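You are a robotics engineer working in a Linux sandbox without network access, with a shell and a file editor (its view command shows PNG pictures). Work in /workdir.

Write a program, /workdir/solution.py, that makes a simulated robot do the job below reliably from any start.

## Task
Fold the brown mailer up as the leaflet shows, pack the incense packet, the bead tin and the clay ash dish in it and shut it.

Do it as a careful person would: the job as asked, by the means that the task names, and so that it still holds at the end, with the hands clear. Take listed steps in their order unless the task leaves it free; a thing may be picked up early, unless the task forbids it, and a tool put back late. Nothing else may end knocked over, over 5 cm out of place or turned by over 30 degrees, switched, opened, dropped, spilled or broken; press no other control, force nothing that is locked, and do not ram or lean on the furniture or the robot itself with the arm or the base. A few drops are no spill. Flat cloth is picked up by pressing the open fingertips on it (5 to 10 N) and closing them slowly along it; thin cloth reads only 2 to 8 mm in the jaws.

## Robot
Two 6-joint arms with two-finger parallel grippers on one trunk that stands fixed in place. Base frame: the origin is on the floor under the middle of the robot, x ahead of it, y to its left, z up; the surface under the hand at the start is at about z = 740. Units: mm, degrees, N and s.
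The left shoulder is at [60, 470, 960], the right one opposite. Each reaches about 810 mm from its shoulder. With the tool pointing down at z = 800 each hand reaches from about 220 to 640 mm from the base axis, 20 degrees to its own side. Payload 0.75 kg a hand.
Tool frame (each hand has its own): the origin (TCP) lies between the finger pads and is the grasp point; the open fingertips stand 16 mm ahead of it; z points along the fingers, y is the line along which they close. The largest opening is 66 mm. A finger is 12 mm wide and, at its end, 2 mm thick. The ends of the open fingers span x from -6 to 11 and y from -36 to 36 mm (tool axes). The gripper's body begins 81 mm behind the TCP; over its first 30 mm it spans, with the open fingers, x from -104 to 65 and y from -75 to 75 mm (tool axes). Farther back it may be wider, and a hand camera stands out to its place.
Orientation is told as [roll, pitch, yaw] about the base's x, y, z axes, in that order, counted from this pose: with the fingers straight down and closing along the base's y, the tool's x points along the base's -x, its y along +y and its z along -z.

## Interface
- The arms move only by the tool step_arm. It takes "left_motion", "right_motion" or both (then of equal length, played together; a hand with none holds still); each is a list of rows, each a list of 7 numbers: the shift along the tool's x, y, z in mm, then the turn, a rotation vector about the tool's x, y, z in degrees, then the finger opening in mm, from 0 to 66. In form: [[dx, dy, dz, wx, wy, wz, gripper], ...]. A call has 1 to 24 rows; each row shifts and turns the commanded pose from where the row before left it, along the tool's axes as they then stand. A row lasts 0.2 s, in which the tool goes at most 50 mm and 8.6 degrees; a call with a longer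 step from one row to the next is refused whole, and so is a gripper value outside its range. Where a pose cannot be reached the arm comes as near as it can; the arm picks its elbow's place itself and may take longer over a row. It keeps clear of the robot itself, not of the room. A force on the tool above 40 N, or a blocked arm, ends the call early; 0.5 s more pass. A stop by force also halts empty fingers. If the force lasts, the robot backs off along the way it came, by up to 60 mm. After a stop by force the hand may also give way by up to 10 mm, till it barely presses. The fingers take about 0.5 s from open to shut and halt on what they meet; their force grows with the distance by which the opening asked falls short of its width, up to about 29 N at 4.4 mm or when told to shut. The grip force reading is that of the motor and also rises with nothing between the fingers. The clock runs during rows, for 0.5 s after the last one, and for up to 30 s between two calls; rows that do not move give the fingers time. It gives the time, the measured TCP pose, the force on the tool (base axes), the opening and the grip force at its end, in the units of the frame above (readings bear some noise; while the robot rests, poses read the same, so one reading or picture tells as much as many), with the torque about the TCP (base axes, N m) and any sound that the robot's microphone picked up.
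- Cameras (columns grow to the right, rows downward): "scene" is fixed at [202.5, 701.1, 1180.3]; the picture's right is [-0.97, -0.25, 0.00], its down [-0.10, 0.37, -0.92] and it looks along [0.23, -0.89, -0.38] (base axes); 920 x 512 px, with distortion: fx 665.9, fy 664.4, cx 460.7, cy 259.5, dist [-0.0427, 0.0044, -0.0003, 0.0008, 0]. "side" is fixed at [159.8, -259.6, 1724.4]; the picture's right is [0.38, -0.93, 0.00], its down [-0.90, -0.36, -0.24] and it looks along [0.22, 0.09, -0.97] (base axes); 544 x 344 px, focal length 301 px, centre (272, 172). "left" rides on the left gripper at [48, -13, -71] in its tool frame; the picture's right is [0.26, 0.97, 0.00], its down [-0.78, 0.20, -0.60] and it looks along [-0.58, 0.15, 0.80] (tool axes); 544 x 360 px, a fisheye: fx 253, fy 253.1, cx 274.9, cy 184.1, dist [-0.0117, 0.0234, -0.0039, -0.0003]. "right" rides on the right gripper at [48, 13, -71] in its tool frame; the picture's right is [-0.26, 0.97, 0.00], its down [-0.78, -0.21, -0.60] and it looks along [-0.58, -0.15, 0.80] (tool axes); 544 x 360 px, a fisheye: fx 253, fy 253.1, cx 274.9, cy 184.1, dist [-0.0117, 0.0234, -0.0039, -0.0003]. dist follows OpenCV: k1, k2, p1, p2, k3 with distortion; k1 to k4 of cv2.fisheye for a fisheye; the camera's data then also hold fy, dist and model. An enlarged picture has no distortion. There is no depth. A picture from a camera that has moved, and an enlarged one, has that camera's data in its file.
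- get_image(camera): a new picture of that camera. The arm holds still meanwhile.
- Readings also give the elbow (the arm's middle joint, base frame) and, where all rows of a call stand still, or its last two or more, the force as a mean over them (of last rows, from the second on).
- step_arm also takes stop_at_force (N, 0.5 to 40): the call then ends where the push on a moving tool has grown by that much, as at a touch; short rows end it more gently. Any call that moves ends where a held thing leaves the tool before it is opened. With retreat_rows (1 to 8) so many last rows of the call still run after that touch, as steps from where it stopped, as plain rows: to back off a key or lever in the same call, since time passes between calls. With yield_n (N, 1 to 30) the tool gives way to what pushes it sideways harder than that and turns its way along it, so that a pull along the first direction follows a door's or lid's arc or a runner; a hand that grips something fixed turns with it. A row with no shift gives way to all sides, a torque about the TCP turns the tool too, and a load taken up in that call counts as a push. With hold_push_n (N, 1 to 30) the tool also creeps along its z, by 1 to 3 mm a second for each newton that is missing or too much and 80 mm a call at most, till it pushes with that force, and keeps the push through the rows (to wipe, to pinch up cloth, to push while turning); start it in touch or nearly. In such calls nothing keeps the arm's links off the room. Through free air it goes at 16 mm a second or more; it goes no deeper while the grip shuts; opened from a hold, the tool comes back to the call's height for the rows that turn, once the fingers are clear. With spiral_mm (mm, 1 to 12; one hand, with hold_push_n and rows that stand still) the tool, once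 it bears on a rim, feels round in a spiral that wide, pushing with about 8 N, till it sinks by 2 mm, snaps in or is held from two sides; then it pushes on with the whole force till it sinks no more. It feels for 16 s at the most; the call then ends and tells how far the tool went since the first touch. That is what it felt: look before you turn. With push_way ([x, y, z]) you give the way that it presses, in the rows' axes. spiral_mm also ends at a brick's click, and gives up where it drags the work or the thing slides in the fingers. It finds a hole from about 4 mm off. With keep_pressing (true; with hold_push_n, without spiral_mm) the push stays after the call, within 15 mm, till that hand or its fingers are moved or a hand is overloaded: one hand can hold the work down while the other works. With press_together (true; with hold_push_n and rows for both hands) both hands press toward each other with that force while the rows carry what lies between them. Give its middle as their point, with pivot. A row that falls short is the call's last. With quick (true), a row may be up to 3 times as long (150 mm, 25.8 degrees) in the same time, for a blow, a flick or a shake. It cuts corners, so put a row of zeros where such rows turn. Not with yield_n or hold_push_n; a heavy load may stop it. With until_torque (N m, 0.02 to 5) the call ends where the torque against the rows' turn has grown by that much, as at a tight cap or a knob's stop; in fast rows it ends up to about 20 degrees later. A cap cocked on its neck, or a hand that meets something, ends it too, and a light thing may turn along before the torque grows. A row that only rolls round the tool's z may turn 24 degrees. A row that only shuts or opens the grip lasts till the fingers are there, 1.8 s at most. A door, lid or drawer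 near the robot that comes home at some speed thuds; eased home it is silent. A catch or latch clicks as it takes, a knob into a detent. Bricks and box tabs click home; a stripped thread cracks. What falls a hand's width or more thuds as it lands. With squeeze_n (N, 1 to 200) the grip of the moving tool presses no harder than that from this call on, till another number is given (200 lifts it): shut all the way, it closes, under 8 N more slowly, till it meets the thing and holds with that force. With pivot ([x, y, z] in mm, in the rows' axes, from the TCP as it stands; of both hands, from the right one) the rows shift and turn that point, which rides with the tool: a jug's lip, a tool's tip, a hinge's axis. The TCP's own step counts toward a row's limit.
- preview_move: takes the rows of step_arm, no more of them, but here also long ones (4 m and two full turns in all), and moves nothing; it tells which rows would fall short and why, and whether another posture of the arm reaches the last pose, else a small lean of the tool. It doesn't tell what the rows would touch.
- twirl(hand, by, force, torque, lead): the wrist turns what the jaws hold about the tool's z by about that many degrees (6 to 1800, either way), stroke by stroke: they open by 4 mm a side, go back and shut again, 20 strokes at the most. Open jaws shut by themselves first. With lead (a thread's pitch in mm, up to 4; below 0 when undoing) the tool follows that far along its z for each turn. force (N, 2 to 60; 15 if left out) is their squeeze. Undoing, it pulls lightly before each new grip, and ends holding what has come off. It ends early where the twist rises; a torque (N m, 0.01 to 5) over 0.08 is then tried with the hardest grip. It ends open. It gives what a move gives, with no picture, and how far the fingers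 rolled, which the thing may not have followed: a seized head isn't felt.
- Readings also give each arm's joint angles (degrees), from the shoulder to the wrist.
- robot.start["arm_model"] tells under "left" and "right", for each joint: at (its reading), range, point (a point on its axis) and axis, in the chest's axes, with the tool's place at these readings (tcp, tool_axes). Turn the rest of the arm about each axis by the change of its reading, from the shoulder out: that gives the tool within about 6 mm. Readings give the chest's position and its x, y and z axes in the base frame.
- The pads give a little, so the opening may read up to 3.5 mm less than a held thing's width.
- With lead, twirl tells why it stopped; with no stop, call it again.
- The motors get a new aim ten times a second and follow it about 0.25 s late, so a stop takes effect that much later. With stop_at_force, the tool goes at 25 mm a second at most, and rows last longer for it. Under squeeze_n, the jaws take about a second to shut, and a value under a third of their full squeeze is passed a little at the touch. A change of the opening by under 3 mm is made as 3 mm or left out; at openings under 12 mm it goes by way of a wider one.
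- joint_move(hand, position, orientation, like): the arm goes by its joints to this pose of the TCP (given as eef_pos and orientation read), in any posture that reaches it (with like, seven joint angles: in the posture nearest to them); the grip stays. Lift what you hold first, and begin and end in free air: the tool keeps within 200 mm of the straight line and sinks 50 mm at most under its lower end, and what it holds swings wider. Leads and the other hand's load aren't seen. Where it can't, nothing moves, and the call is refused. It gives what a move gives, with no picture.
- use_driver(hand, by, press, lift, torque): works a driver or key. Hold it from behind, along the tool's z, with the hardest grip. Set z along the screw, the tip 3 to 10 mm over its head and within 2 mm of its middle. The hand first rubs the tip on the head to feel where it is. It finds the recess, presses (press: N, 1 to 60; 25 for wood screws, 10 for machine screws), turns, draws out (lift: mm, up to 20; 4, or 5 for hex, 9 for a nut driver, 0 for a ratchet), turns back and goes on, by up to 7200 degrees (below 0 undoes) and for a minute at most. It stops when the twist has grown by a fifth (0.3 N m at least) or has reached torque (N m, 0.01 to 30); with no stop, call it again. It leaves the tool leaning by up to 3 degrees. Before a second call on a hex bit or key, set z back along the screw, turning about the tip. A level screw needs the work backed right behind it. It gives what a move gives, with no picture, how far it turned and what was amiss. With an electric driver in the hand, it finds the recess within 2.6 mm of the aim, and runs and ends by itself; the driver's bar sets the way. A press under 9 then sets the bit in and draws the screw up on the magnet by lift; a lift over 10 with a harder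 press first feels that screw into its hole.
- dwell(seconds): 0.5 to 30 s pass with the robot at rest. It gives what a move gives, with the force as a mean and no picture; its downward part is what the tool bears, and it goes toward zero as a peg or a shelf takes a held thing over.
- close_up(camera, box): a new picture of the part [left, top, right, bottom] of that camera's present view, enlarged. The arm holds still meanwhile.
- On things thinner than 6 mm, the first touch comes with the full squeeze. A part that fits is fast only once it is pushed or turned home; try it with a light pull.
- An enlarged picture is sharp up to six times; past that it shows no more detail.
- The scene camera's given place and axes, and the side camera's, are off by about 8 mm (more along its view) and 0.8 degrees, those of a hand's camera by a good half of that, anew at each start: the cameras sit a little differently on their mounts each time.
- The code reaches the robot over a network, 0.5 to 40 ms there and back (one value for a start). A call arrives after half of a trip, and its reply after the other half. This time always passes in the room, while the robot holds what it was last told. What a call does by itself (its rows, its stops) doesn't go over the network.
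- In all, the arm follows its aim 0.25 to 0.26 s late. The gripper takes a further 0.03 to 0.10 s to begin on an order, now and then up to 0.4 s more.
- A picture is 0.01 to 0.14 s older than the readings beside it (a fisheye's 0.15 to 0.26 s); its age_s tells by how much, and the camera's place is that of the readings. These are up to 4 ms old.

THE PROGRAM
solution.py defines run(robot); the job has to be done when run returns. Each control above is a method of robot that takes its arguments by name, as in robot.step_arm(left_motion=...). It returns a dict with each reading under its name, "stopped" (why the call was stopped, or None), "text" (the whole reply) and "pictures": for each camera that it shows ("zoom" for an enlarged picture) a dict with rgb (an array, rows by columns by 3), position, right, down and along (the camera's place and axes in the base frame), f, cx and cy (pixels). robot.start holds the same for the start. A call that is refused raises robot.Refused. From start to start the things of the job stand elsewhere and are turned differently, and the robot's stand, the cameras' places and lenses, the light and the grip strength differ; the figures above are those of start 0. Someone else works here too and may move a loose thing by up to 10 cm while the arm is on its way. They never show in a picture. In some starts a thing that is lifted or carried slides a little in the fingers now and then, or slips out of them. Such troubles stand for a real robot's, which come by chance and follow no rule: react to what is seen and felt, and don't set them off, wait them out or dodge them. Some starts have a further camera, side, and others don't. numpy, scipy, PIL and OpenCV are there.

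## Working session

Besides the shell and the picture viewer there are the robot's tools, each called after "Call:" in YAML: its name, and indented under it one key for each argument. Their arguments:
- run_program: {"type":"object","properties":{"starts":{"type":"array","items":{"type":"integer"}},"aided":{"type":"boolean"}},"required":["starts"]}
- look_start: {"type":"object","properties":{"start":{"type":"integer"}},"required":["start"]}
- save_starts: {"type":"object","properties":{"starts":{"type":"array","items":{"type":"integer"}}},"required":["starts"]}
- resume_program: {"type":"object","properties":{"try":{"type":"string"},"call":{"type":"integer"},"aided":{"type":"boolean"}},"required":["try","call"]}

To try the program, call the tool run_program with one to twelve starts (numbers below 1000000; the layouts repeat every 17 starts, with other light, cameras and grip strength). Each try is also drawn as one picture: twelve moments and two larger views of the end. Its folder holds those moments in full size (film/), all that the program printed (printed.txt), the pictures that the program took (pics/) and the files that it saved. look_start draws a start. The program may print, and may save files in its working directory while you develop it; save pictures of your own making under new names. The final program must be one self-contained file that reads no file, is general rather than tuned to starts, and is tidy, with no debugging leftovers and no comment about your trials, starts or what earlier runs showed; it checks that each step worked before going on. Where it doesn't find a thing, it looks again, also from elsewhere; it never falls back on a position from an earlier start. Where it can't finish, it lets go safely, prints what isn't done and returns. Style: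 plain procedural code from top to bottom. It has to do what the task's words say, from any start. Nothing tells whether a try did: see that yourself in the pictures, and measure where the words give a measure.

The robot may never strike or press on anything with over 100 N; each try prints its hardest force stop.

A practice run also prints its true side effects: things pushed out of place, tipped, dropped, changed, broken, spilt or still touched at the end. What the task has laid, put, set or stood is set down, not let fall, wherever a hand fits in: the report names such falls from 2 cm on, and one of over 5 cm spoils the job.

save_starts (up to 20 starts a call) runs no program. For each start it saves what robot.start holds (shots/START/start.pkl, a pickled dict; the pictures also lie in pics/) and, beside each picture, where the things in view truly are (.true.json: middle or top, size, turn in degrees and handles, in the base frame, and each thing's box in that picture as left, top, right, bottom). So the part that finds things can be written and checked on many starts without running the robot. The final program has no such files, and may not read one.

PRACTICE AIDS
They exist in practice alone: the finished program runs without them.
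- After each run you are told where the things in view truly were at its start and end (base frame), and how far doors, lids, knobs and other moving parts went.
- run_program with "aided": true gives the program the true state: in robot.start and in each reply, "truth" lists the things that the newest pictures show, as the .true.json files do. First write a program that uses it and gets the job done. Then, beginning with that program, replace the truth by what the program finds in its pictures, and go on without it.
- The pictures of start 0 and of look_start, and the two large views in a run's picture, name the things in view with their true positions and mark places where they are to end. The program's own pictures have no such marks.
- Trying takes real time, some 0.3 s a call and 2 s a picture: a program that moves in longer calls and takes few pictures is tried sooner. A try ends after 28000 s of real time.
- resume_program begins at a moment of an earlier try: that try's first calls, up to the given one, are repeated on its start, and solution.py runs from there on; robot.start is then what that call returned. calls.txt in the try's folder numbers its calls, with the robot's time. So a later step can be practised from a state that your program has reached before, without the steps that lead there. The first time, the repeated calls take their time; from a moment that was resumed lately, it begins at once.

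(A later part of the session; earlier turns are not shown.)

Call:
run_program:
  starts: [0,3,5,7]
  aided: true

```text
start 0: the program ran to its end; ended at 369 s after 208 calls; force stops 1, the hardest at 41 N; side effects: none; picture: runs/073_start0/film.png
truly, at the start (base frame, mm): brown mailer middle [348.0, -112.0, 741.0], turned -73.0 degrees; incense packet middle [291.0, -353.0, 749.0], turned -23.0 degrees; brown mailer inside top [352.0, -111.0, 743.0], turned -73.0 degrees; bead tin middle [506.0, 200.0, 749.0], turned -76.0 degrees; clay ash dish middle [519.0, -359.0, 748.0], turned -7.0 degrees; clay bough middle [425.0, -505.0, 784.0], turned 0.0 degrees; clay trunk middle [370.0, -563.0, 810.0], turned -90.0 degrees; clay wreath middle [467.0, -563.0, 809.0], turned 0.0 degrees; brown mailer left wall top middle [300.0, 41.0, 741.0], turned to 0.0 degrees (shut 90.0, open 0.0); brown mailer left back ear middle [394.0, 22.0, 741.0], turned to 0.0 degrees (shut 90.0, open 0.0); brown mailer left outer wall middle [310.0, 7.0, 741.0], turned to -0.0 degrees (shut 90.0, open 0.0); brown mailer left inner wall middle [290.0, 73.0, 741.0], turned to 0.0 degrees (shut 90.0, open 0.0); pegged painting block middle [425.0, -535.0, 756.0], turned -90.0 degrees; brown mailer right inner wall middle [406.0, -297.0, 741.0], turned to 0.0 degrees (shut 90.0, open 0.0); brown mailer left lid wing middle [478.0, 39.0, 741.0], turned to 0.0 degrees (shut 90.0, open 0.0); brown mailer left front ear middle [234.0, -28.0, 741.0], turned to -0.0 degrees (shut 90.0, open 0.0)
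truly, at the end (base frame, mm): brown mailer middle [375.0, 42.0, 763.0], turned -90.0 degrees; incense packet middle [291.0, -353.0, 749.0], turned -23.0 degrees; brown mailer inside top [379.0, 42.0, 763.0], turned -90.0 degrees; bead tin middle [526.0, 232.0, 749.0], turned -76.0 degrees; clay ash dish middle [519.0, -359.0, 748.0], turned -7.0 degrees; brown mailer left front ear middle [332.0, 155.0, 814.0], turned to -7.3 degrees (shut 90.0, open 0.0); brown mailer left inner wall middle [378.0, 235.0, 770.0], turned to 13.7 degrees (shut 90.0, open 0.0); brown mailer left wall top middle [375.0, 202.0, 763.0], turned to 0.9 degrees (shut 90.0, open 0.0); brown mailer left outer wall middle [375.0, 167.0, 763.0], turned to 0.0 degrees (shut 90.0, open 0.0); brown mailer right inner wall middle [378.0, -151.0, 771.0], turned to 14.2 degrees (shut 90.0, open 0.0); brown mailer right front ear middle [332.0, -72.0, 814.0], turned to -7.3 degrees (shut 90.0, open 0.0); brown mailer right wall top middle [375.0, -118.0, 763.0], turned to 1.1 degrees (shut 90.0, open 0.0); brown mailer front wall middle [335.0, 42.0, 814.0], turned to 85.5 degrees (shut 90.0, open 0.0); clay bough middle [425.0, -505.0, 784.0], turned 0.0 degrees; brown mailer right outer wall middle [375.0, -83.0, 763.0], turned to -0.0 degrees (shut 90.0, open 0.0); brown mailer left back ear middle [455.0, 156.0, 742.0], turned to 0.1 degrees (shut 90.0, open 0.0)
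truly, parts that move: brown mailer left wall top turns from 90 (shut) to 0 (open) degrees: 0 at the start, -0.7 to 1.3 on the way, 0.9 at the end; brown mailer left back ear turns from 90 (shut) to 0 (open) degrees: 0 at the start, 0 to 0.1 on the way, 0.1 at the end; brown mailer left outer wall turns from 90 (shut) to 0 (open) degrees: -0 at the start, -0.1 to 0.1 on the way, 0 at the end; brown mailer left inner wall turns from 90 (shut) to 0 (open) degrees: 0 at the start, 0 to 39.1 on the way, 13.7 at the end; brown mailer right inner wall turns from 90 (shut) to 0 (open) degrees: 0 at the start, 0 to 38.7 on the way, 14.2 at the end; brown mailer left lid wing turns from 90 (shut) to 0 (open) degrees: 0 at the start, 0 to 0.1 on the way, 0.1 at the end; brown mailer left front ear turns from 90 (shut) to 0 (open) degrees: -0 at the start, -20.1 to -0 on the way, -7.3 at the end; brown mailer right front ear turns from 90 (shut) to 0 (open) degrees: -0 at the start, -20.1 to 0.1 on the way, -7.3 at the end
Not yet done: bring the back wall off the table (a move was stopped: stopped in row 7 (right hand): the force on the tool passed its limit at 41 N (the readings are from after the stop); the commanded pose is now the measured one)
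Not yet done: lift the back wall (the left hand fell short of its place)
Not yet done: lift the back wall (the left hand fell short of its place)
FAILED raise its front and back the left hand fell short of its place

start 3: the program ran to its end; ended at 794 s after 414 calls; force stops 2, the hardest at 42 N; side effects: none; picture: runs/073_start3/film.png
truly, at the start (base frame, mm): brown mailer middle [313.0, -116.0, 741.0], turned -90.0 degrees; incense packet middle [515.0, -301.0, 749.0], turned 11.0 degrees; brown mailer inside top [317.0, -116.0, 743.0], turned -90.0 degrees; bead tin middle [448.0, 181.0, 749.0], turned 47.0 degrees; clay ash dish middle [577.0, -416.0, 748.0], turned 150.0 degrees; brown mailer left wall top middle [313.0, 44.0, 741.0], turned to 0.0 degrees (shut 90.0, open 0.0); brown mailer left outer wall middle [313.0, 9.0, 741.0], turned to -0.0 degrees (shut 90.0, open 0.0); brown mailer left inner wall middle [313.0, 78.0, 741.0], turned to 0.0 degrees (shut 90.0, open 0.0); brown mailer left back ear middle [397.0, -2.0, 741.0], turned to 0.0 degrees (shut 90.0, open 0.0); clay trunk middle [420.0, -563.0, 810.0], turned -90.0 degrees; clay bough middle [475.0, -505.0, 784.0], turned 0.0 degrees; clay wreath middle [517.0, -563.0, 809.0], turned 0.0 degrees; brown mailer left front ear middle [229.0, -2.0, 741.0], turned to -0.0 degrees (shut 90.0, open 0.0); brown mailer left lid wing middle [483.0, -11.0, 741.0], turned to 0.0 degrees (shut 90.0, open 0.0); pegged painting block middle [475.0, -535.0, 756.0], turned -90.0 degrees; brown mailer back wall middle [399.0, -116.0, 741.0], turned to -0.0 degrees (shut 90.0, open 0.0)
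truly, at the end (base frame, mm): brown mailer middle [374.0, 45.0, 741.0], turned -88.0 degrees; incense packet middle [515.0, -301.0, 749.0], turned 11.0 degrees; brown mailer inside top [378.0, 45.0, 743.0], turned -88.0 degrees; bead tin middle [528.0, 226.0, 749.0], turned 47.0 degrees; clay ash dish middle [577.0, -416.0, 748.0], turned 150.0 degrees; brown mailer left lid wing middle [429.0, 152.0, 857.0], turned to -0.4 degrees (shut 90.0, open 0.0); brown mailer left wall top middle [368.0, 177.0, 794.0], turned to 32.2 degrees (shut 90.0, open 0.0); brown mailer left inner wall middle [369.0, 149.0, 810.0], turned to 72.8 degrees (shut 90.0, open 0.0); brown mailer left outer wall middle [369.0, 158.0, 766.0], turned to 51.6 degrees (shut 90.0, open 0.0); brown mailer left front ear middle [339.0, 134.0, 772.0], turned to 88.0 degrees (shut 90.0, open 0.0); brown mailer tuck flap middle [437.0, 47.0, 937.0], turned to -0.0 degrees (shut 90.0, open 0.0); brown mailer left back ear middle [401.0, 137.0, 773.0], turned to 87.9 degrees (shut 90.0, open 0.0); brown mailer right inner wall middle [382.0, -148.0, 750.0], turned to 13.9 degrees (shut 90.0, open 0.0); brown mailer right lid wing middle [438.0, -58.0, 857.0], turned to 0.2 degrees (shut 90.0, open 0.0); brown mailer lid middle [433.0, 47.0, 857.0], turned to -0.0 degrees (shut 90.0, open 0.0); brown mailer right wall top middle [381.0, -115.0, 742.0], turned to 0.8 degrees (shut 90.0, open 0.0)
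truly, parts that move: brown mailer left wall top turns from 90 (shut) to 0 (open) degrees: 0 at the start, -0.8 to 60.5 on the way, 32.2 at the end; brown mailer left outer wall turns from 90 (shut) to 0 (open) degrees: -0 at the start, -0.3 to 90.4 on the way, 51.6 at the end; brown mailer left inner wall turns from 90 (shut) to 0 (open) degrees: 0 at the start, 0 to 123.1 on the way, 72.8 at the end; brown mailer left back ear turns from 90 (shut) to 0 (open) degrees: 0 at the start, -30 to 147.7 on the way, 87.9 at the end; brown mailer left front ear turns from 90 (shut) to 0 (open) degrees: -0 at the start, -42 to 148.3 on the way, 88 at the end; brown mailer left lid wing turns from 90 (shut) to 0 (open) degrees: 0 at the start, -0.6 to 0.1 on the way, -0.4 at the end; brown mailer back wall turns from 90 (shut) to 0 (open) degrees: -0 at the start, -0.1 to 87.6 on the way, 87.3 at the end; brown mailer right inner wall turns from 90 (shut) to 0 (open) degrees: 0 at the start, 0 to 39.4 on the way, 13.9 at the end
Not yet done: roll and lock the left side (the tabs of the left side did not click home)
Not yet done: roll and lock the left side (a move was stopped: stopped in row 15 (left hand): the force on the tool passed its limit at 41 N (the readings are from after the stop); the commanded pose is now the measured one)
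Not yet done: roll and lock the left side (a move was stopped: stopped in row 11 (left hand): the force on the tool passed its limit at 42 N (the readings are from after the stop); the commanded pose is now the measured one)
FAILED roll and lock its sides could not roll and lock the left side

start 5: the program ran to its end; ended at 1131 s after 620 calls; force stops 0; side effects: none; picture: runs/073_start5/film.png
truly, at the start (base frame, mm): brown mailer middle [373.0, -81.0, 741.0], turned -129.0 degrees; incense packet middle [365.0, -324.0, 749.0], turned 22.0 degrees; brown mailer inside top [376.0, -83.0, 743.0], turned -129.0 degrees; bead tin middle [345.0, 230.0, 749.0], turned 26.0 degrees; clay ash dish middle [496.0, -353.0, 748.0], turned -57.0 degrees; brown mailer front wall middle [307.0, -27.0, 741.0], turned to 0.0 degrees (shut 90.0, open 0.0); brown mailer left front ear middle [379.0, 60.0, 741.0], turned to -0.0 degrees (shut 90.0, open 0.0); brown mailer right back ear middle [367.0, -222.0, 741.0], turned to 0.0 degrees (shut 90.0, open 0.0); brown mailer right wall top middle [273.0, -205.0, 741.0], turned to 0.0 degrees (shut 90.0, open 0.0); brown mailer right outer wall middle [295.0, -178.0, 741.0], turned to -0.0 degrees (shut 90.0, open 0.0); brown mailer right inner wall middle [251.0, -232.0, 741.0], turned to 0.0 degrees (shut 90.0, open 0.0); brown mailer right lid wing middle [439.0, -269.0, 741.0], turned to 0.0 degrees (shut 90.0, open 0.0); brown mailer right front ear middle [236.0, -116.0, 741.0], turned to -0.0 degrees (shut 90.0, open 0.0); brown mailer left outer wall middle [452.0, 16.0, 741.0], turned to -0.0 degrees (shut 90.0, open 0.0); brown mailer back wall middle [440.0, -135.0, 741.0], turned to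 -0.0 degrees (shut 90.0, open 0.0); brown mailer left wall top middle [474.0, 43.0, 741.0], turned to 0.0 degrees (shut 90.0, open 0.0)
truly, at the end (base frame, mm): brown mailer middle [376.0, 33.0, 741.0], turned -93.0 degrees; incense packet middle [385.0, 84.0, 752.0], turned 170.0 degrees; brown mailer inside top [380.0, 33.0, 743.0], turned -93.0 degrees; bead tin middle [398.0, -17.0, 752.0], turned -62.0 degrees; clay ash dish middle [362.0, 26.0, 751.0], turned 30.0 degrees; brown mailer left wall top middle [382.0, 123.0, 805.0], turned to 82.1 degrees (shut 90.0, open 0.0); brown mailer left front ear middle [351.0, 125.0, 772.0], turned to 89.5 degrees (shut 90.0, open 0.0); brown mailer left outer wall middle [382.0, 127.0, 773.0], turned to 89.6 degrees (shut 90.0, open 0.0); brown mailer left inner wall middle [381.0, 120.0, 774.0], turned to 97.1 degrees (shut 90.0, open 0.0); brown mailer left lid wing middle [382.0, 114.0, 779.0], turned to 94.2 degrees (shut 90.0, open 0.0); brown mailer left back ear middle [411.0, 122.0, 771.0], turned to 89.5 degrees (shut 90.0, open 0.0); brown mailer right wall top middle [371.0, -57.0, 805.0], turned to 82.5 degrees (shut 90.0, open 0.0); clay bough middle [425.0, -505.0, 784.0], turned 0.0 degrees; brown mailer right front ear middle [341.0, -55.0, 772.0], turned to 89.5 degrees (shut 90.0, open 0.0); brown mailer right outer wall middle [371.0, -60.0, 773.0], turned to 89.6 degrees (shut 90.0, open 0.0); clay trunk middle [370.0, -563.0, 810.0], turned -90.0 degrees
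truly, parts that move: brown mailer front wall turns from 90 (shut) to 0 (open) degrees: 0 at the start, 0 to 149.9 on the way, 89.2 at the end; brown mailer left front ear turns from 90 (shut) to 0 (open) degrees: -0 at the start, -32.9 to 144.6 on the way, 89.5 at the end; brown mailer right back ear turns from 90 (shut) to 0 (open) degrees: 0 at the start, -29.3 to 146.8 on the way, 89.5 at the end; brown mailer right wall top turns from 90 (shut) to 0 (open) degrees: 0 at the start, -0.8 to 99 on the way, 82.5 at the end; brown mailer right outer wall turns from 90 (shut) to 0 (open) degrees: -0 at the start, -0.1 to 90.4 on the way, 89.6 at the end; brown mailer right inner wall turns from 90 (shut) to 0 (open) degrees: 0 at the start, 0 to 109.7 on the way, 96.8 at the end; brown mailer right lid wing turns from 90 (shut) to 0 (open) degrees: 0 at the start, 0 to 159.8 on the way, 94.9 at the end; brown mailer right front ear turns from 90 (shut) to 0 (open) degrees: -0 at the start, -32.9 to 145.7 on the way, 89.5 at the end
DONE

start 7: the program ran to its end; ended at 880 s after 475 calls; force stops 2, the hardest at 46 N; side effects: none; picture: runs/073_start7/film.png
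truly, at the start (base frame, mm): brown mailer middle [368.0, -8.0, 741.0], turned -124.0 degrees; incense packet middle [346.0, -419.0, 749.0], turned 144.0 degrees; brown mailer inside top [372.0, -11.0, 743.0], turned -124.0 degrees; bead tin middle [280.0, 260.0, 749.0], turned -135.0 degrees; clay ash dish middle [388.0, -319.0, 748.0], turned 62.0 degrees; brown mailer front wall middle [298.0, 39.0, 741.0], turned to 0.0 degrees (shut 90.0, open 0.0); brown mailer left front ear middle [362.0, 133.0, 741.0], turned to -0.0 degrees (shut 90.0, open 0.0); brown mailer left outer wall middle [438.0, 95.0, 741.0], turned to -0.0 degrees (shut 90.0, open 0.0); brown mailer left wall top middle [458.0, 124.0, 741.0], turned to 0.0 degrees (shut 90.0, open 0.0); brown mailer back wall middle [439.0, -56.0, 741.0], turned to -0.0 degrees (shut 90.0, open 0.0); brown mailer right front ear middle [235.0, -56.0, 741.0], turned to -0.0 degrees (shut 90.0, open 0.0); brown mailer left back ear middle [502.0, 39.0, 741.0], turned to 0.0 degrees (shut 90.0, open 0.0); brown mailer left inner wall middle [477.0, 152.0, 741.0], turned to 0.0 degrees (shut 90.0, open 0.0); brown mailer right outer wall middle [298.0, -112.0, 741.0], turned to -0.0 degrees (shut 90.0, open 0.0); brown mailer right back ear middle [374.0, -150.0, 741.0], turned to 0.0 degrees (shut 90.0, open 0.0); clay bough middle [425.0, -505.0, 784.0], turned 0.0 degrees
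truly, at the end (base frame, mm): brown mailer middle [356.0, 49.0, 741.0], turned -87.0 degrees; incense packet middle [346.0, -419.0, 749.0], turned 144.0 degrees; brown mailer inside top [360.0, 49.0, 743.0], turned -87.0 degrees; bead tin middle [517.0, 291.0, 749.0], turned -135.0 degrees; clay ash dish middle [443.0, -261.0, 748.0], turned 61.0 degrees; brown mailer left lid wing middle [408.0, 157.0, 857.0], turned to 0.1 degrees (shut 90.0, open 0.0); brown mailer left wall top middle [348.0, 181.0, 794.0], turned to 31.5 degrees (shut 90.0, open 0.0); brown mailer left inner wall middle [350.0, 153.0, 809.0], turned to 75.6 degrees (shut 90.0, open 0.0); brown mailer left outer wall middle [350.0, 161.0, 766.0], turned to 51.6 degrees (shut 90.0, open 0.0); brown mailer left front ear middle [320.0, 138.0, 772.0], turned to 86.9 degrees (shut 90.0, open 0.0); brown mailer tuck flap middle [417.0, 52.0, 937.0], turned to -0.0 degrees (shut 90.0, open 0.0); brown mailer left back ear middle [382.0, 140.0, 772.0], turned to 89.4 degrees (shut 90.0, open 0.0); brown mailer right inner wall middle [367.0, -144.0, 754.0], turned to 14.0 degrees (shut 90.0, open 0.0); brown mailer right lid wing middle [420.0, -53.0, 857.0], turned to 0.6 degrees (shut 90.0, open 0.0); brown mailer lid middle [414.0, 52.0, 857.0], turned to 0.3 degrees (shut 90.0, open 0.0); brown mailer right wall top middle [366.0, -111.0, 745.0], turned to 0.6 degrees (shut 90.0, open 0.0)
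truly, parts that move: brown mailer front wall turns from 90 (shut) to 0 (open) degrees: 0 at the start, -0.2 to 149.4 on the way, 88.4 at the end; brown mailer left front ear turns from 90 (shut) to 0 (open) degrees: -0 at the start, -31.1 to 147.7 on the way, 86.9 at the end; brown mailer left outer wall turns from 90 (shut) to 0 (open) degrees: -0 at the start, -0.2 to 90.4 on the way, 51.6 at the end; brown mailer left wall top turns from 90 (shut) to 0 (open) degrees: 0 at the start, -0.8 to 55.1 on the way, 31.5 at the end; brown mailer back wall turns from 90 (shut) to 0 (open) degrees: -0 at the start, -0 to 88.2 on the way, 87.9 at the end; brown mailer right front ear turns from 90 (shut) to 0 (open) degrees: -0 at the start, -31.1 to 145.3 on the way, 85.6 at the end; brown mailer left back ear turns from 90 (shut) to 0 (open) degrees: 0 at the start, -32.8 to 147.9 on the way, 89.4 at the end; brown mailer left inner wall turns from 90 (shut) to 0 (open) degrees: 0 at the start, 0 to 125.5 on the way, 75.6 at the end
Not yet done: pry up the front wall
Not yet done: roll and lock the left side (the tabs of the left side did not click home)
Not yet done: roll and lock the left side (a move was stopped: stopped in row 13 (left hand): the force on the tool passed its limit at 46 N (the readings are from after the stop); the commanded pose is now the measured one)
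Not yet done: roll and lock the left side (a move was stopped: stopped in row 12 (left hand): the force on the tool passed its limit at 43 N (the readings are from after the stop); the commanded pose is now the measured one)
FAILED roll and lock its sides could not roll and lock the left side
```

```bash
cd /workdir; for s in 0 3 7; do echo ---- $s; cat runs/073_start$s/log.txt | cut -c1-200; done
```

```text
---- 0
== mark get_bearings call 35 t 56.5 cpu 11
    [('bead tin', array([509., 197.]), 0.68), ('incense packet', array([ 290., -355.]), 0.73), ('clay ash dish', array([ 517., -364.]), 0.78)]
   [74] dragged [368.1  32.6 -88. ] err [ 0.1 -2.4 -0. ]
   [77] seen bead tin [508. 195.] 0.92 err [ 2. -5.] 76
   [88] set 2.66 48.30
== mark lay_out call 90 t 140.0 cpu 19
   [93] level 0.07
   [101] SHORT ["right hand out of reach, approached as far as the arm can: row 1 (row 1: the arm can't take that pose from this posture; short by 0.0 mm and 3.0 degrees)"]
   [143] STOP stopped in row 7 (right hand): the force on the tool passed its limit at 41 N (the readings are from after the
!! [143] Not yet done: bring the back wall off the table (a move was stopped: stopped in row 7 (right hand): the force on the tool passed its limit at 41 N (the readings are from after the stop); the 
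[150 t251] raise_walls l2 0.77 [372.2  36.2 -89.2] err [ 1.2 -3.8 -1.2] tilt 0 front=43/46 back=22/24
[154 t256] loosen_back_wall l2 0.79 [372.4  36.2 -89. ] err [ 1.4 -3.8 -1. ] tilt 0 front=43/46 back=22/24
   [157] level -0.29
   [158] level 0.27
   [159] level -0.11
[173 t302] stand_front_wall l2 0.76 [379.8  32.3 -92.1] err [-0.2 -3.7 -0.1] tilt 0 front=85/86
   [176] level 0.26
   [177] level -0.24
   [178] level 0.32
   [179] level -0.18
[188 t323] keep_in_place l2 0.63 [269.3 123.5 -89.2] err [-105.7   81.5    0.8] tilt 23 back=105/23 ro=20/-0 rt=21/1 ri=-21/14
   [191] level 0.29
   [192] SHORT ["left hand out of reach, approached as far as the arm can: row 1 (row 1: the arm would meet the robot's body; short by 7.0 mm and 1.0 degrees)"]
   [192] level 0.41
   [193] SHORT ["left hand out of reach, approached as far as the arm can: row 1 (row 1: the arm would meet the robot's body; short by 17.0 mm and 3.0 degrees)"]
!! [193] Not yet done: lift the back wall (the left hand fell short of its place)
[200 t349] raise_walls l2 0.62 [134.3 237.1 -89. ] err [-240.7  195.1    1. ] tilt 23 back=97 ro=20/-0 rt=21/1 ri=-21/14
   [201] SHORT ["left hand out of reach, approached as far as the arm can: row 4 (row 4: the arm would meet the robot's body; short by 12.0 mm and 1.0 degrees)"]
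!! [201] Not yet done: lift the back wall (the left hand fell short of its place)
   [202] SHORT ["left hand out of reach, approached as far as the arm can: row 1 (row 1: the arm would meet the robot's body; short by 4.0 mm and 1.0 degrees)"]
   [206] SHORT ["left hand out of reach, approached as far as the arm can: row 12 (row 12: the arm would meet the robot's body; short by 7.0 mm and 4.0 degrees)"]
   [207] SHORT ["left hand out of reach, approached as far as the arm can: row 1 (row 1: the arm would meet the robot's body; short by 15.0 mm and 9.0 degrees)"]
FAILED raise its front and back Failed('the left hand fell short of its place')
Traceback (most recent call last):
  File "/workdir/work.py", line 221, in hold_outer_wall
    travel(job, hand, *placed_station(job, *pose(max(lift + 15, 35)))[:3])
    ~~~~~~^^^^^^^^^^^^^^^^^^^^^^^^^^^^^^^^^^^^^^^^^^^^^^^^^^^^^^^^^^^^^^^^
  File "/workdir/route.py", line 70, in travel
    play(job, {hand: path + path[-1:] * rest})
    ~~~~^^^^^^^^^^^^^^^^^^^^^^^^^^^^^^^^^^^^^^
  File "/workdir/dev.py", line 78, in play
    try: return _play(job,paths,**k)
                ~~~~~^^^^^^^^^^^^^^^
  File "/workdir/core.py", line 220, in play
    raise Failed("the %s hand fell short of its place" % hand)
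core.Failed: the left hand fell short of its place

During handling of the above exception, another exception occurred:

Traceback (most recent call last):
  File "/workdir/route.py", line 106, in view_from
    travel(job, hand, eye + R @ (TIP - [48, 13 * s, -71]), R, 66, rest=2)
    ~~~~~~^^^^^^^^^^^^^^^^^^^^^^^^^^^^^^^^^^^^^^^^^^^^^^^^^^^^^^^^^^^^^^^
  File "/workdir/route.py", line 70, in travel
    play(job, {hand: path + path[-1:] * rest})
    ~~~~^^^^^^^^^^^^^^^^^^^^^^^^^^^^^^^^^^^^^^
  File "/workdir/dev.py", line 78, in play
    try: return _play(job,paths,**k)
                ~~~~~^^^^^^^^^^^^^^^
  File "/workdir/core.py", line 220, in play
    raise Failed("the %s hand fell short of its place" % hand)
core.Failed: the left hand fell short of its place

== mark fail call 207 t 366.1 cpu 34
---- 3
== mark get_bearings call 35 t 57.5 cpu 11
    [('incense packet', array([ 515., -300.]), 0.76), ('clay ash dish', array([ 578., -414.]), 0.74), ('bead tin', array([448., 182.]), 0.93)]
   [46] seen bead tin [447. 182.] 0.84 err [-1.  1.] -47
   [57] set 0.79 48.40
   [94] dragged [372.6  35.7 -88.4] err [-0.4  0.7 -0.4]
== mark lay_out call 94 t 150.8 cpu 20
   [97] level -0.24
   [98] level 0.31
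   [99] level -0.31
   [100] level -0.04
   [151] level -0.60
   [152] level -0.15
[156 t265] loosen_back_wall l2 0.78 [374.9  37.4 -89.3] err [ 1.9  0.4 -0.3] tilt 0 front=20/24 back=34/35
[171 t302] stand_front_wall l2 0.78 [373.5  37.9 -88.9] err [-0.5  0.9  0.1] tilt 0 front=90/89 lfe=1/-19 rfe=1/-19
[184 t331] half_raise_back_wall l2 0.76 [372.7  38.2 -88.7] err [-0.3  1.2  0.3] tilt 0 back=51/52 lfe=-1/-19 rfe=2/-19
[201 t372] stand_back_wall l2 0.93 [372.9  39.  -88.7] err [-0.1  2.   0.3] tilt 0 back=87/87 lfe=-5/-19 rfe=1/-19
== mark raise_walls call 201 t 371.6 cpu 24
[226 t431] turn_in_ears l2 0.95 [373.5  37.7 -88.7] err [0.5 0.7 0.3] tilt 0 lfe=88/88 lbe=89/88 rfe=-1/-19
   [229] level -0.49
   [230] level 0.10
[236 t448] turn_in_ears r2 0.88 [372.6  37.8 -88.9] err [-0.4  0.8  0.1] tilt 0 rfe=-1/-19
[261 t507] turn_in_ears r2 0.93 [372.3  38.3 -89.3] err [-0.7  1.3 -0.3] tilt 0 rfe=88/88 rbe=86/86
== mark fold_ears call 261 t 507.1 cpu 26
[273 t526] stand_outer_wall l2 0.95 [373.6  38.2 -88.6] err [0.6 1.2 0.4] tilt 0 
[293 t559] stand_outer_wall l2 0.94 [375.   38.7 -88.9] err [1.  0.7 0.1] tilt 0 front=90/90 back=76/75
[307 t587] stand_outer_wall l2 0.96 [375.9  39.4 -89. ] err [1.9 1.4 0. ] tilt 0 lo=50
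!! [325] Not yet done: roll and lock the left side (the tabs of the left side did not click home)
[334 t644] roll_sides l2 0.80 [368.7  41.1 -86.3] err [-1.3  0.1  0.7] tilt 0 lo=82/52 lt=11/32 li=18/73
[345 t661] stand_outer_wall l2 0.78 [370.1  42.7 -86.1] err [-0.9  0.7  0.9] tilt 0 lt=10/32 li=17/73
[358 t688] stand_outer_wall l2 0.70 [372.4  27.4 -86.5] err [  1.4 -15.6   0.5] tilt 0 lo=55 lt=15/32 li=24/73
   [364] STOP stopped in row 15 (left hand): the force on the tool passed its limit at 41 N (the readings are from after the
!! [364] Not yet done: roll and lock the left side (a move was stopped: stopped in row 15 (left hand): the force on the tool passed its limit at 41 N (the readings are from after the stop); the comman
[373 t717] roll_sides l2 0.78 [371.3  41.5 -86.8] err [ 0.3 -1.5  0.2] tilt 0 lbe=102/88 lo=65/52 lt=14/32 li=24/73
[383 t733] stand_outer_wall l2 0.74 [371.6  45.9 -86.5] err [-0.4  1.9  0.5] tilt 0 lt=20/32 li=30/73
[397 t762] stand_outer_wall l2 0.80 [372.9  46.5 -86.7] err [0.9 1.5 0.3] tilt 0 lo=82 lt=10/32 li=19/73
   [403] STOP stopped in row 11 (left hand): the force on the tool passed its limit at 42 N (the readings are from after the
!! [403] Not yet done: roll and lock the left side (a move was stopped: stopped in row 11 (left hand): the force on the tool passed its limit at 42 N (the readings are from after the stop); the comman
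[412 t788] roll_sides l2 0.83 [374.3  46.4 -87.6] err [0.3 1.4 0.4] tilt 0 lbe=109/88 lo=84/52 lt=9/32 li=18/73
FAILED roll and lock its sides Failed('could not roll and lock the left side')
Traceback (most recent call last):
  File "/workdir/dev.py", line 83, in stages
    try: f(job)
         ~^^^^^
  File "/workdir/steps.py", line 252, in roll_sides
    persist(job, "roll and lock the %s side" % hand, [hand + " outer"], lock_side, hand)
    ~~~~~~~^^^^^^^^^^^^^^^^^^^^^^^^^^^^^^^^^^^^^^^^^^^^^^^^^^^^^^^^^^^^^^^^^^^^^^^^^^^^^
  File "/workdir/steps.py", line 16, in persist
    raise Failed("could not " + what)
core.Failed: could not roll and lock the left side

== mark fail call 412 t 788.4 cpu 35
---- 7
== mark get_bearings call 35 t 57.9 cpu 11
    [('bead tin', array([283., 257.]), 0.94), ('incense packet', array([ 339., -420.]), 0.75), ('clay ash dish', array([ 384., -324.]), 0.84)]
   [74] dragged [373.3  38.2 -93.1] err [-0.7 -3.8 -1.1]
   [96] SHORT ['left hand out of reach, approached as far as the arm can: row 12 (row 12: the arm would meet the other arm; short by 8.0 mm and 5.0 degrees)']
   [109] dragged [367.8  34.2 -90.5] err [-1.2 -3.8 -0.5]
   [112] seen bead tin [282. 257.] 0.88 err [ 2. -3.] -45
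   [123] set 1.93 48.20
   [128] seen clay ash dish [ 382. -323.] 0.93 err [-6. -4.] -62
   [140] set 1.02 47.50
== mark lay_out call 142 t 220.0 cpu 28
   [145] level 0.12
[184 t296] loosen_front_wall l2 0.86 [367.4  34.8 -90.6] err [-1.6 -3.2 -0.6] tilt 0 front=-2
!! [184] Not yet done: pry up the front wall
   [209] level -0.35
   [210] level -0.15
[214 t355] loosen_back_wall l2 0.74 [364.9  32.6 -90.5] err [-1.1 -4.4 -0.5] tilt 0 front=20/22 back=36/35
[229 t393] stand_front_wall l2 0.76 [365.   32.5 -90.8] err [-2.  -4.5 -0.8] tilt 0 front=89/88 lfe=3/-14 rfe=-1/-14
[242 t423] half_raise_back_wall l2 0.77 [363.   33.2 -90.7] err [-3.  -3.8 -0.7] tilt 0 back=51/52 lfe=-0/-14 rfe=0/-14
[258 t463] stand_back_wall l2 0.87 [364.5  33.2 -90.6] err [-1.5 -3.8 -0.6] tilt 0 back=87/88 lfe=1/-14 rfe=0/-14 rbe=-2/-14
== mark raise_walls call 258 t 462.6 cpu 35
[283 t521] turn_in_ears l2 0.87 [365.   32.4 -90.2] err [-1.  -4.6 -0.2] tilt 0 lfe=92/88 lbe=88/87 rfe=-3/-14
   [286] level 0.23
   [287] level -0.27
   [288] level -0.06
[294 t538] turn_in_ears r2 0.82 [365.7  33.1 -90.4] err [-0.3 -3.9 -0.4] tilt 0 front=91/82
[318 t596] turn_in_ears r2 0.86 [365.9  33.6 -91.1] err [-0.1 -2.4 -1.1] tilt 0 front=91/82 rfe=90/86 rbe=87/87
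== mark fold_ears call 318 t 596.5 cpu 38
[330 t615] stand_outer_wall l2 0.85 [364.9  32.3 -90.4] err [-1.1 -3.7 -0.4] tilt 0 front=91/82
[350 t647] stand_outer_wall l2 0.91 [364.6  33.4 -90.6] err [-1.4 -3.6 -0.6] tilt 0 front=90/88 back=76/77
[364 t675] stand_outer_wall l2 0.96 [365.5  33.4 -90.8] err [-0.5 -3.6 -0.8] tilt 0 lo=49
!! [383] Not yet done: roll and lock the left side (the tabs of the left side did not click home)
[392 t729] roll_sides l2 0.77 [355.3  43.6 -87.1] err [-0.7 -4.4 -1.1] tilt 0 lo=86/52 lt=7/30 li=15/76
[403 t746] stand_outer_wall l2 0.72 [353.7  43.6 -86.5] err [-2.3 -4.4 -0.5] tilt 0 lt=2/30 li=10/76
[417 t775] stand_outer_wall l2 0.76 [353.1  43.8 -86.3] err [-2.9 -4.2 -0.3] tilt 0 lo=81 lt=11/30 li=21/76
   [423] STOP stopped in row 13 (left hand): the force on the tool passed its limit at 46 N (the readings are from after the
!! [423] Not yet done: roll and lock the left side (a move was stopped: stopped in row 13 (left hand): the force on the tool passed its limit at 46 N (the readings are from after the stop); the comman
[432 t802] roll_sides l2 0.82 [355.3  45.  -87.3] err [-0.7 -4.  -1.3] tilt 0 lo=84/52 lt=9/31 li=18/75
[443 t818] stand_outer_wall l2 0.80 [355.7  44.4 -86.7] err [-0.3 -4.6 -0.7] tilt 0 lt=9/31 li=18/75
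[457 t846] stand_outer_wall l2 0.70 [357.1  25.5 -87.1] err [  1.1 -23.5  -1.1] tilt 0 lo=58 lt=12/31 li=21/75
   [464] STOP stopped in row 12 (left hand): the force on the tool passed its limit at 43 N (the readings are from after the
!! [464] Not yet done: roll and lock the left side (a move was stopped: stopped in row 12 (left hand): the force on the tool passed its limit at 43 N (the readings are from after the stop); the comman
[473 t875] roll_sides l2 0.83 [354.9  44.9 -87.3] err [-1.1 -4.1 -0.3] tilt 0 lo=87/52 lt=19/32 li=28/76
FAILED roll and lock its sides Failed('could not roll and lock the left side')
Traceback (most recent call last):
  File "/workdir/dev.py", line 83, in stages
    try: f(job)
         ~^^^^^
  File "/workdir/steps.py", line 252, in roll_sides
    persist(job, "roll and lock the %s side" % hand, [hand + " outer"], lock_side, hand)
    ~~~~~~~^^^^^^^^^^^^^^^^^^^^^^^^^^^^^^^^^^^^^^^^^^^^^^^^^^^^^^^^^^^^^^^^^^^^^^^^^^^^^
  File "/workdir/steps.py", line 16, in persist
    raise Failed("could not " + what)
core.Failed: could not roll and lock the left side

== mark fail call 473 t 874.9 cpu 47
```

```bash
cd /workdir; cat runs/073_start5/log.txt | cut -c1-220
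```

```text
== mark get_bearings call 35 t 55.6 cpu 11
    [('bead tin', array([350., 228.]), 0.93), ('incense packet', array([ 365., -325.]), 0.78), ('clay ash dish', array([ 497., -357.]), 0.77)]
   [42] seen bead tin [350. 227.] 0.89 err [ 5. -3.] -26
   [54] set 0.12 48.10
   [90] dragged [376.7  33.7 -93.1] err [ 2.7 -2.3 -0.1]
   [111] SHORT ['left hand out of reach, approached as far as the arm can: row 13 (row 13: the arm would meet the other arm; short by 4.0 mm and 3.0 degrees)']
   [124] dragged [368.9  37.4 -90.8] err [ 2.9 -2.6 -0.8]
   [127] seen incense packet [ 344. -307.] 0.89 err [ 21. -19.] 7
   [129] seen incense packet [ 309. -276.] 0.84 err [ 1. -2.] -0
   [132] seen incense packet [ 308. -277.] 0.78 err [ 0. -3.] 1
   [143] set 0.59 42.60
== mark lay_out call 145 t 221.8 cpu 28
   [148] level -0.66
   [149] level -0.18
   [202] level -0.28
   [203] level 0.18
[207 t335] loosen_back_wall l2 0.77 [369.9  36.9 -91.2] err [ 3.9 -2.1 -1.2] tilt 0 front=19/22 back=34/35
[222 t374] stand_front_wall l2 0.72 [369.7  36.4 -91.1] err [ 2.7 -2.6 -0.1] tilt 0 front=89/88 lfe=-3/-15 rfe=-1/-15
[235 t403] half_raise_back_wall l2 0.78 [371.   36.1 -90.8] err [ 4.  -2.9 -0.8] tilt 0 back=54/53 rfe=-1/-15
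[251 t444] stand_back_wall l2 0.93 [369.6  36.7 -91. ] err [ 3.6 -2.3 -1. ] tilt 0 back=87/87 rfe=-0/-15
== mark raise_walls call 251 t 443.6 cpu 36
[275 t501] turn_in_ears l2 0.83 [369.6  36.1 -90.7] err [ 2.6 -1.9 -0.7] tilt 0 front=94/80 lfe=91/86 lbe=89/89 rfe=-1/-15
   [278] level -0.62
   [279] level -0.06
[285 t517] turn_in_ears r2 0.77 [370.7  36.7 -90.6] err [ 3.7 -1.3 -0.6] tilt 0 front=94/80 rfe=-2/-15
[309 t575] turn_in_ears r2 0.81 [370.4  37.5 -91.2] err [ 3.4 -0.5 -0.2] tilt 0 front=95/82 rfe=87/86 rbe=87/87
== mark fold_ears call 309 t 575.4 cpu 38
[320 t593] stand_outer_wall l2 0.80 [370.4  36.5 -90.8] err [ 3.4 -1.5  0.2] tilt 0 front=94/82
[340 t626] stand_outer_wall l2 0.92 [370.3  37.1 -90.6] err [ 3.3 -1.9  0.4] tilt 0 front=89/88 back=87/87
[353 t654] stand_outer_wall l2 0.96 [371.   37.6 -91. ] err [ 4.  -2.4  0. ] tilt 0 lo=50
   [360] STOP stopped in row 8 (left hand): the held thing left the tool; the commanded pose is now the measured one
   [366] heard: click, click
[372 t690] stand_outer_wall r2 0.92 [369.7  43.1 -90.6] err [ 3.7 -0.9 -0.6] tilt 0 
[386 t718] stand_outer_wall r2 0.96 [370.1  43.2 -90.4] err [ 4.1 -0.8 -0.4] tilt 0 ro=49
   [398] heard: click, click
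[407 t760] roll_sides r2 0.91 [368.5  29.  -90. ] err [ 2.5 -2.  -0. ] tilt 0 
== mark roll_sides call 407 t 760.1 cpu 42
   [411] seen incense packet [ 448. -262.] 0.90 err [ 1. -2.] -0
   [425] set 1.16 42.90
[437 t807] packed l2 0.92 [368.8  29.4 -90.6] err [ 2.8 -1.6 -0.6] tilt 0 
   [437] packed incense packet [-48.    4.5   2.9] 0.82 ('ince', array([-50.6,   0.7,  12. ]), 86, 0) ('bead', array([-261.1,  141.5,    9. ]), 118, 0) ('clay', array([381. , 131.1,   8. ]), 34, 0)
   [441] seen bead tin [518. 286.] 0.92 err [ 5. -3.] -27
   [453] set 3.35 48.10
[465 t852] packed l2 0.92 [369.1  29.7 -90.6] err [ 3.1 -1.3 -0.6] tilt 0 
   [465] packed bead tin [49.7 24.5  2.9] 0.91 ('ince', array([-52.3,   1.4,  12. ]), 85, 0) ('bead', array([46.5, 21.4, 12. ]), 33, 0) ('clay', array([381.4, 131. ,   8. ]), 34, 0)
   [469] seen clay ash dish [ 496. -355.] 0.94 err [ 0. -2.] 57
   [481] set -0.66 46.50
[489 t890] packed l2 0.92 [368.9  29.6 -90.5] err [ 2.9 -1.4 -0.5] tilt 0 
   [489] packed clay ash dish [  9.1 -12.9   2.9] 0.86 ('ince', array([-52.4,   1.6,  12. ]), 85, 0) ('bead', array([46.4, 21.5, 12. ]), 33, 0) ('clay', array([  6.8, -16.8,  11. ]), 124, 0)
== mark pack_things call 489 t 890.5 cpu 46
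[501 t909] turn_in_wing l2 0.91 [372.4  26.9 -91.3] err [ 3.4 -2.1 -0.3] tilt 0 
[518 t947] turn_in_wing l2 0.92 [372.5  27.2 -91. ] err [ 3.5 -1.8 -0. ] tilt 0 lw=97/94
[531 t969] turn_in_wing r2 0.89 [375.5  29.9 -91.3] err [ 3.5 -2.1 -0.3] tilt 0 
[547 t1006] turn_in_wing r2 0.89 [374.5  30.8 -92.1] err [ 3.5 -2.2 -0.1] tilt 0 rw=96/95
== mark fold_wings call 548 t 1009.1 cpu 49
[553 t1017] turn_in_flap r2 0.90 [376.2  31.4 -91.7] err [ 3.2 -1.6 -0.7] tilt 0 
   [559] level -0.10
[563 t1030] turn_in_flap l2 0.89 [376.1  31.5 -91.9] err [ 3.1 -1.5 -0.9] tilt 0 
[579 t1067] turn_in_flap l2 0.90 [380.9  31.1 -93.7] err [ 4.9 -1.9  0.3] tilt 0 flap=58/54
[619 t1127] shut_lid l2 0.90 [379.8  32.  -93.8] err [ 3.8 -1.  -0.8] tilt 0 lid=86/91
== mark shut call 620 t 1131.2 cpu 52
```

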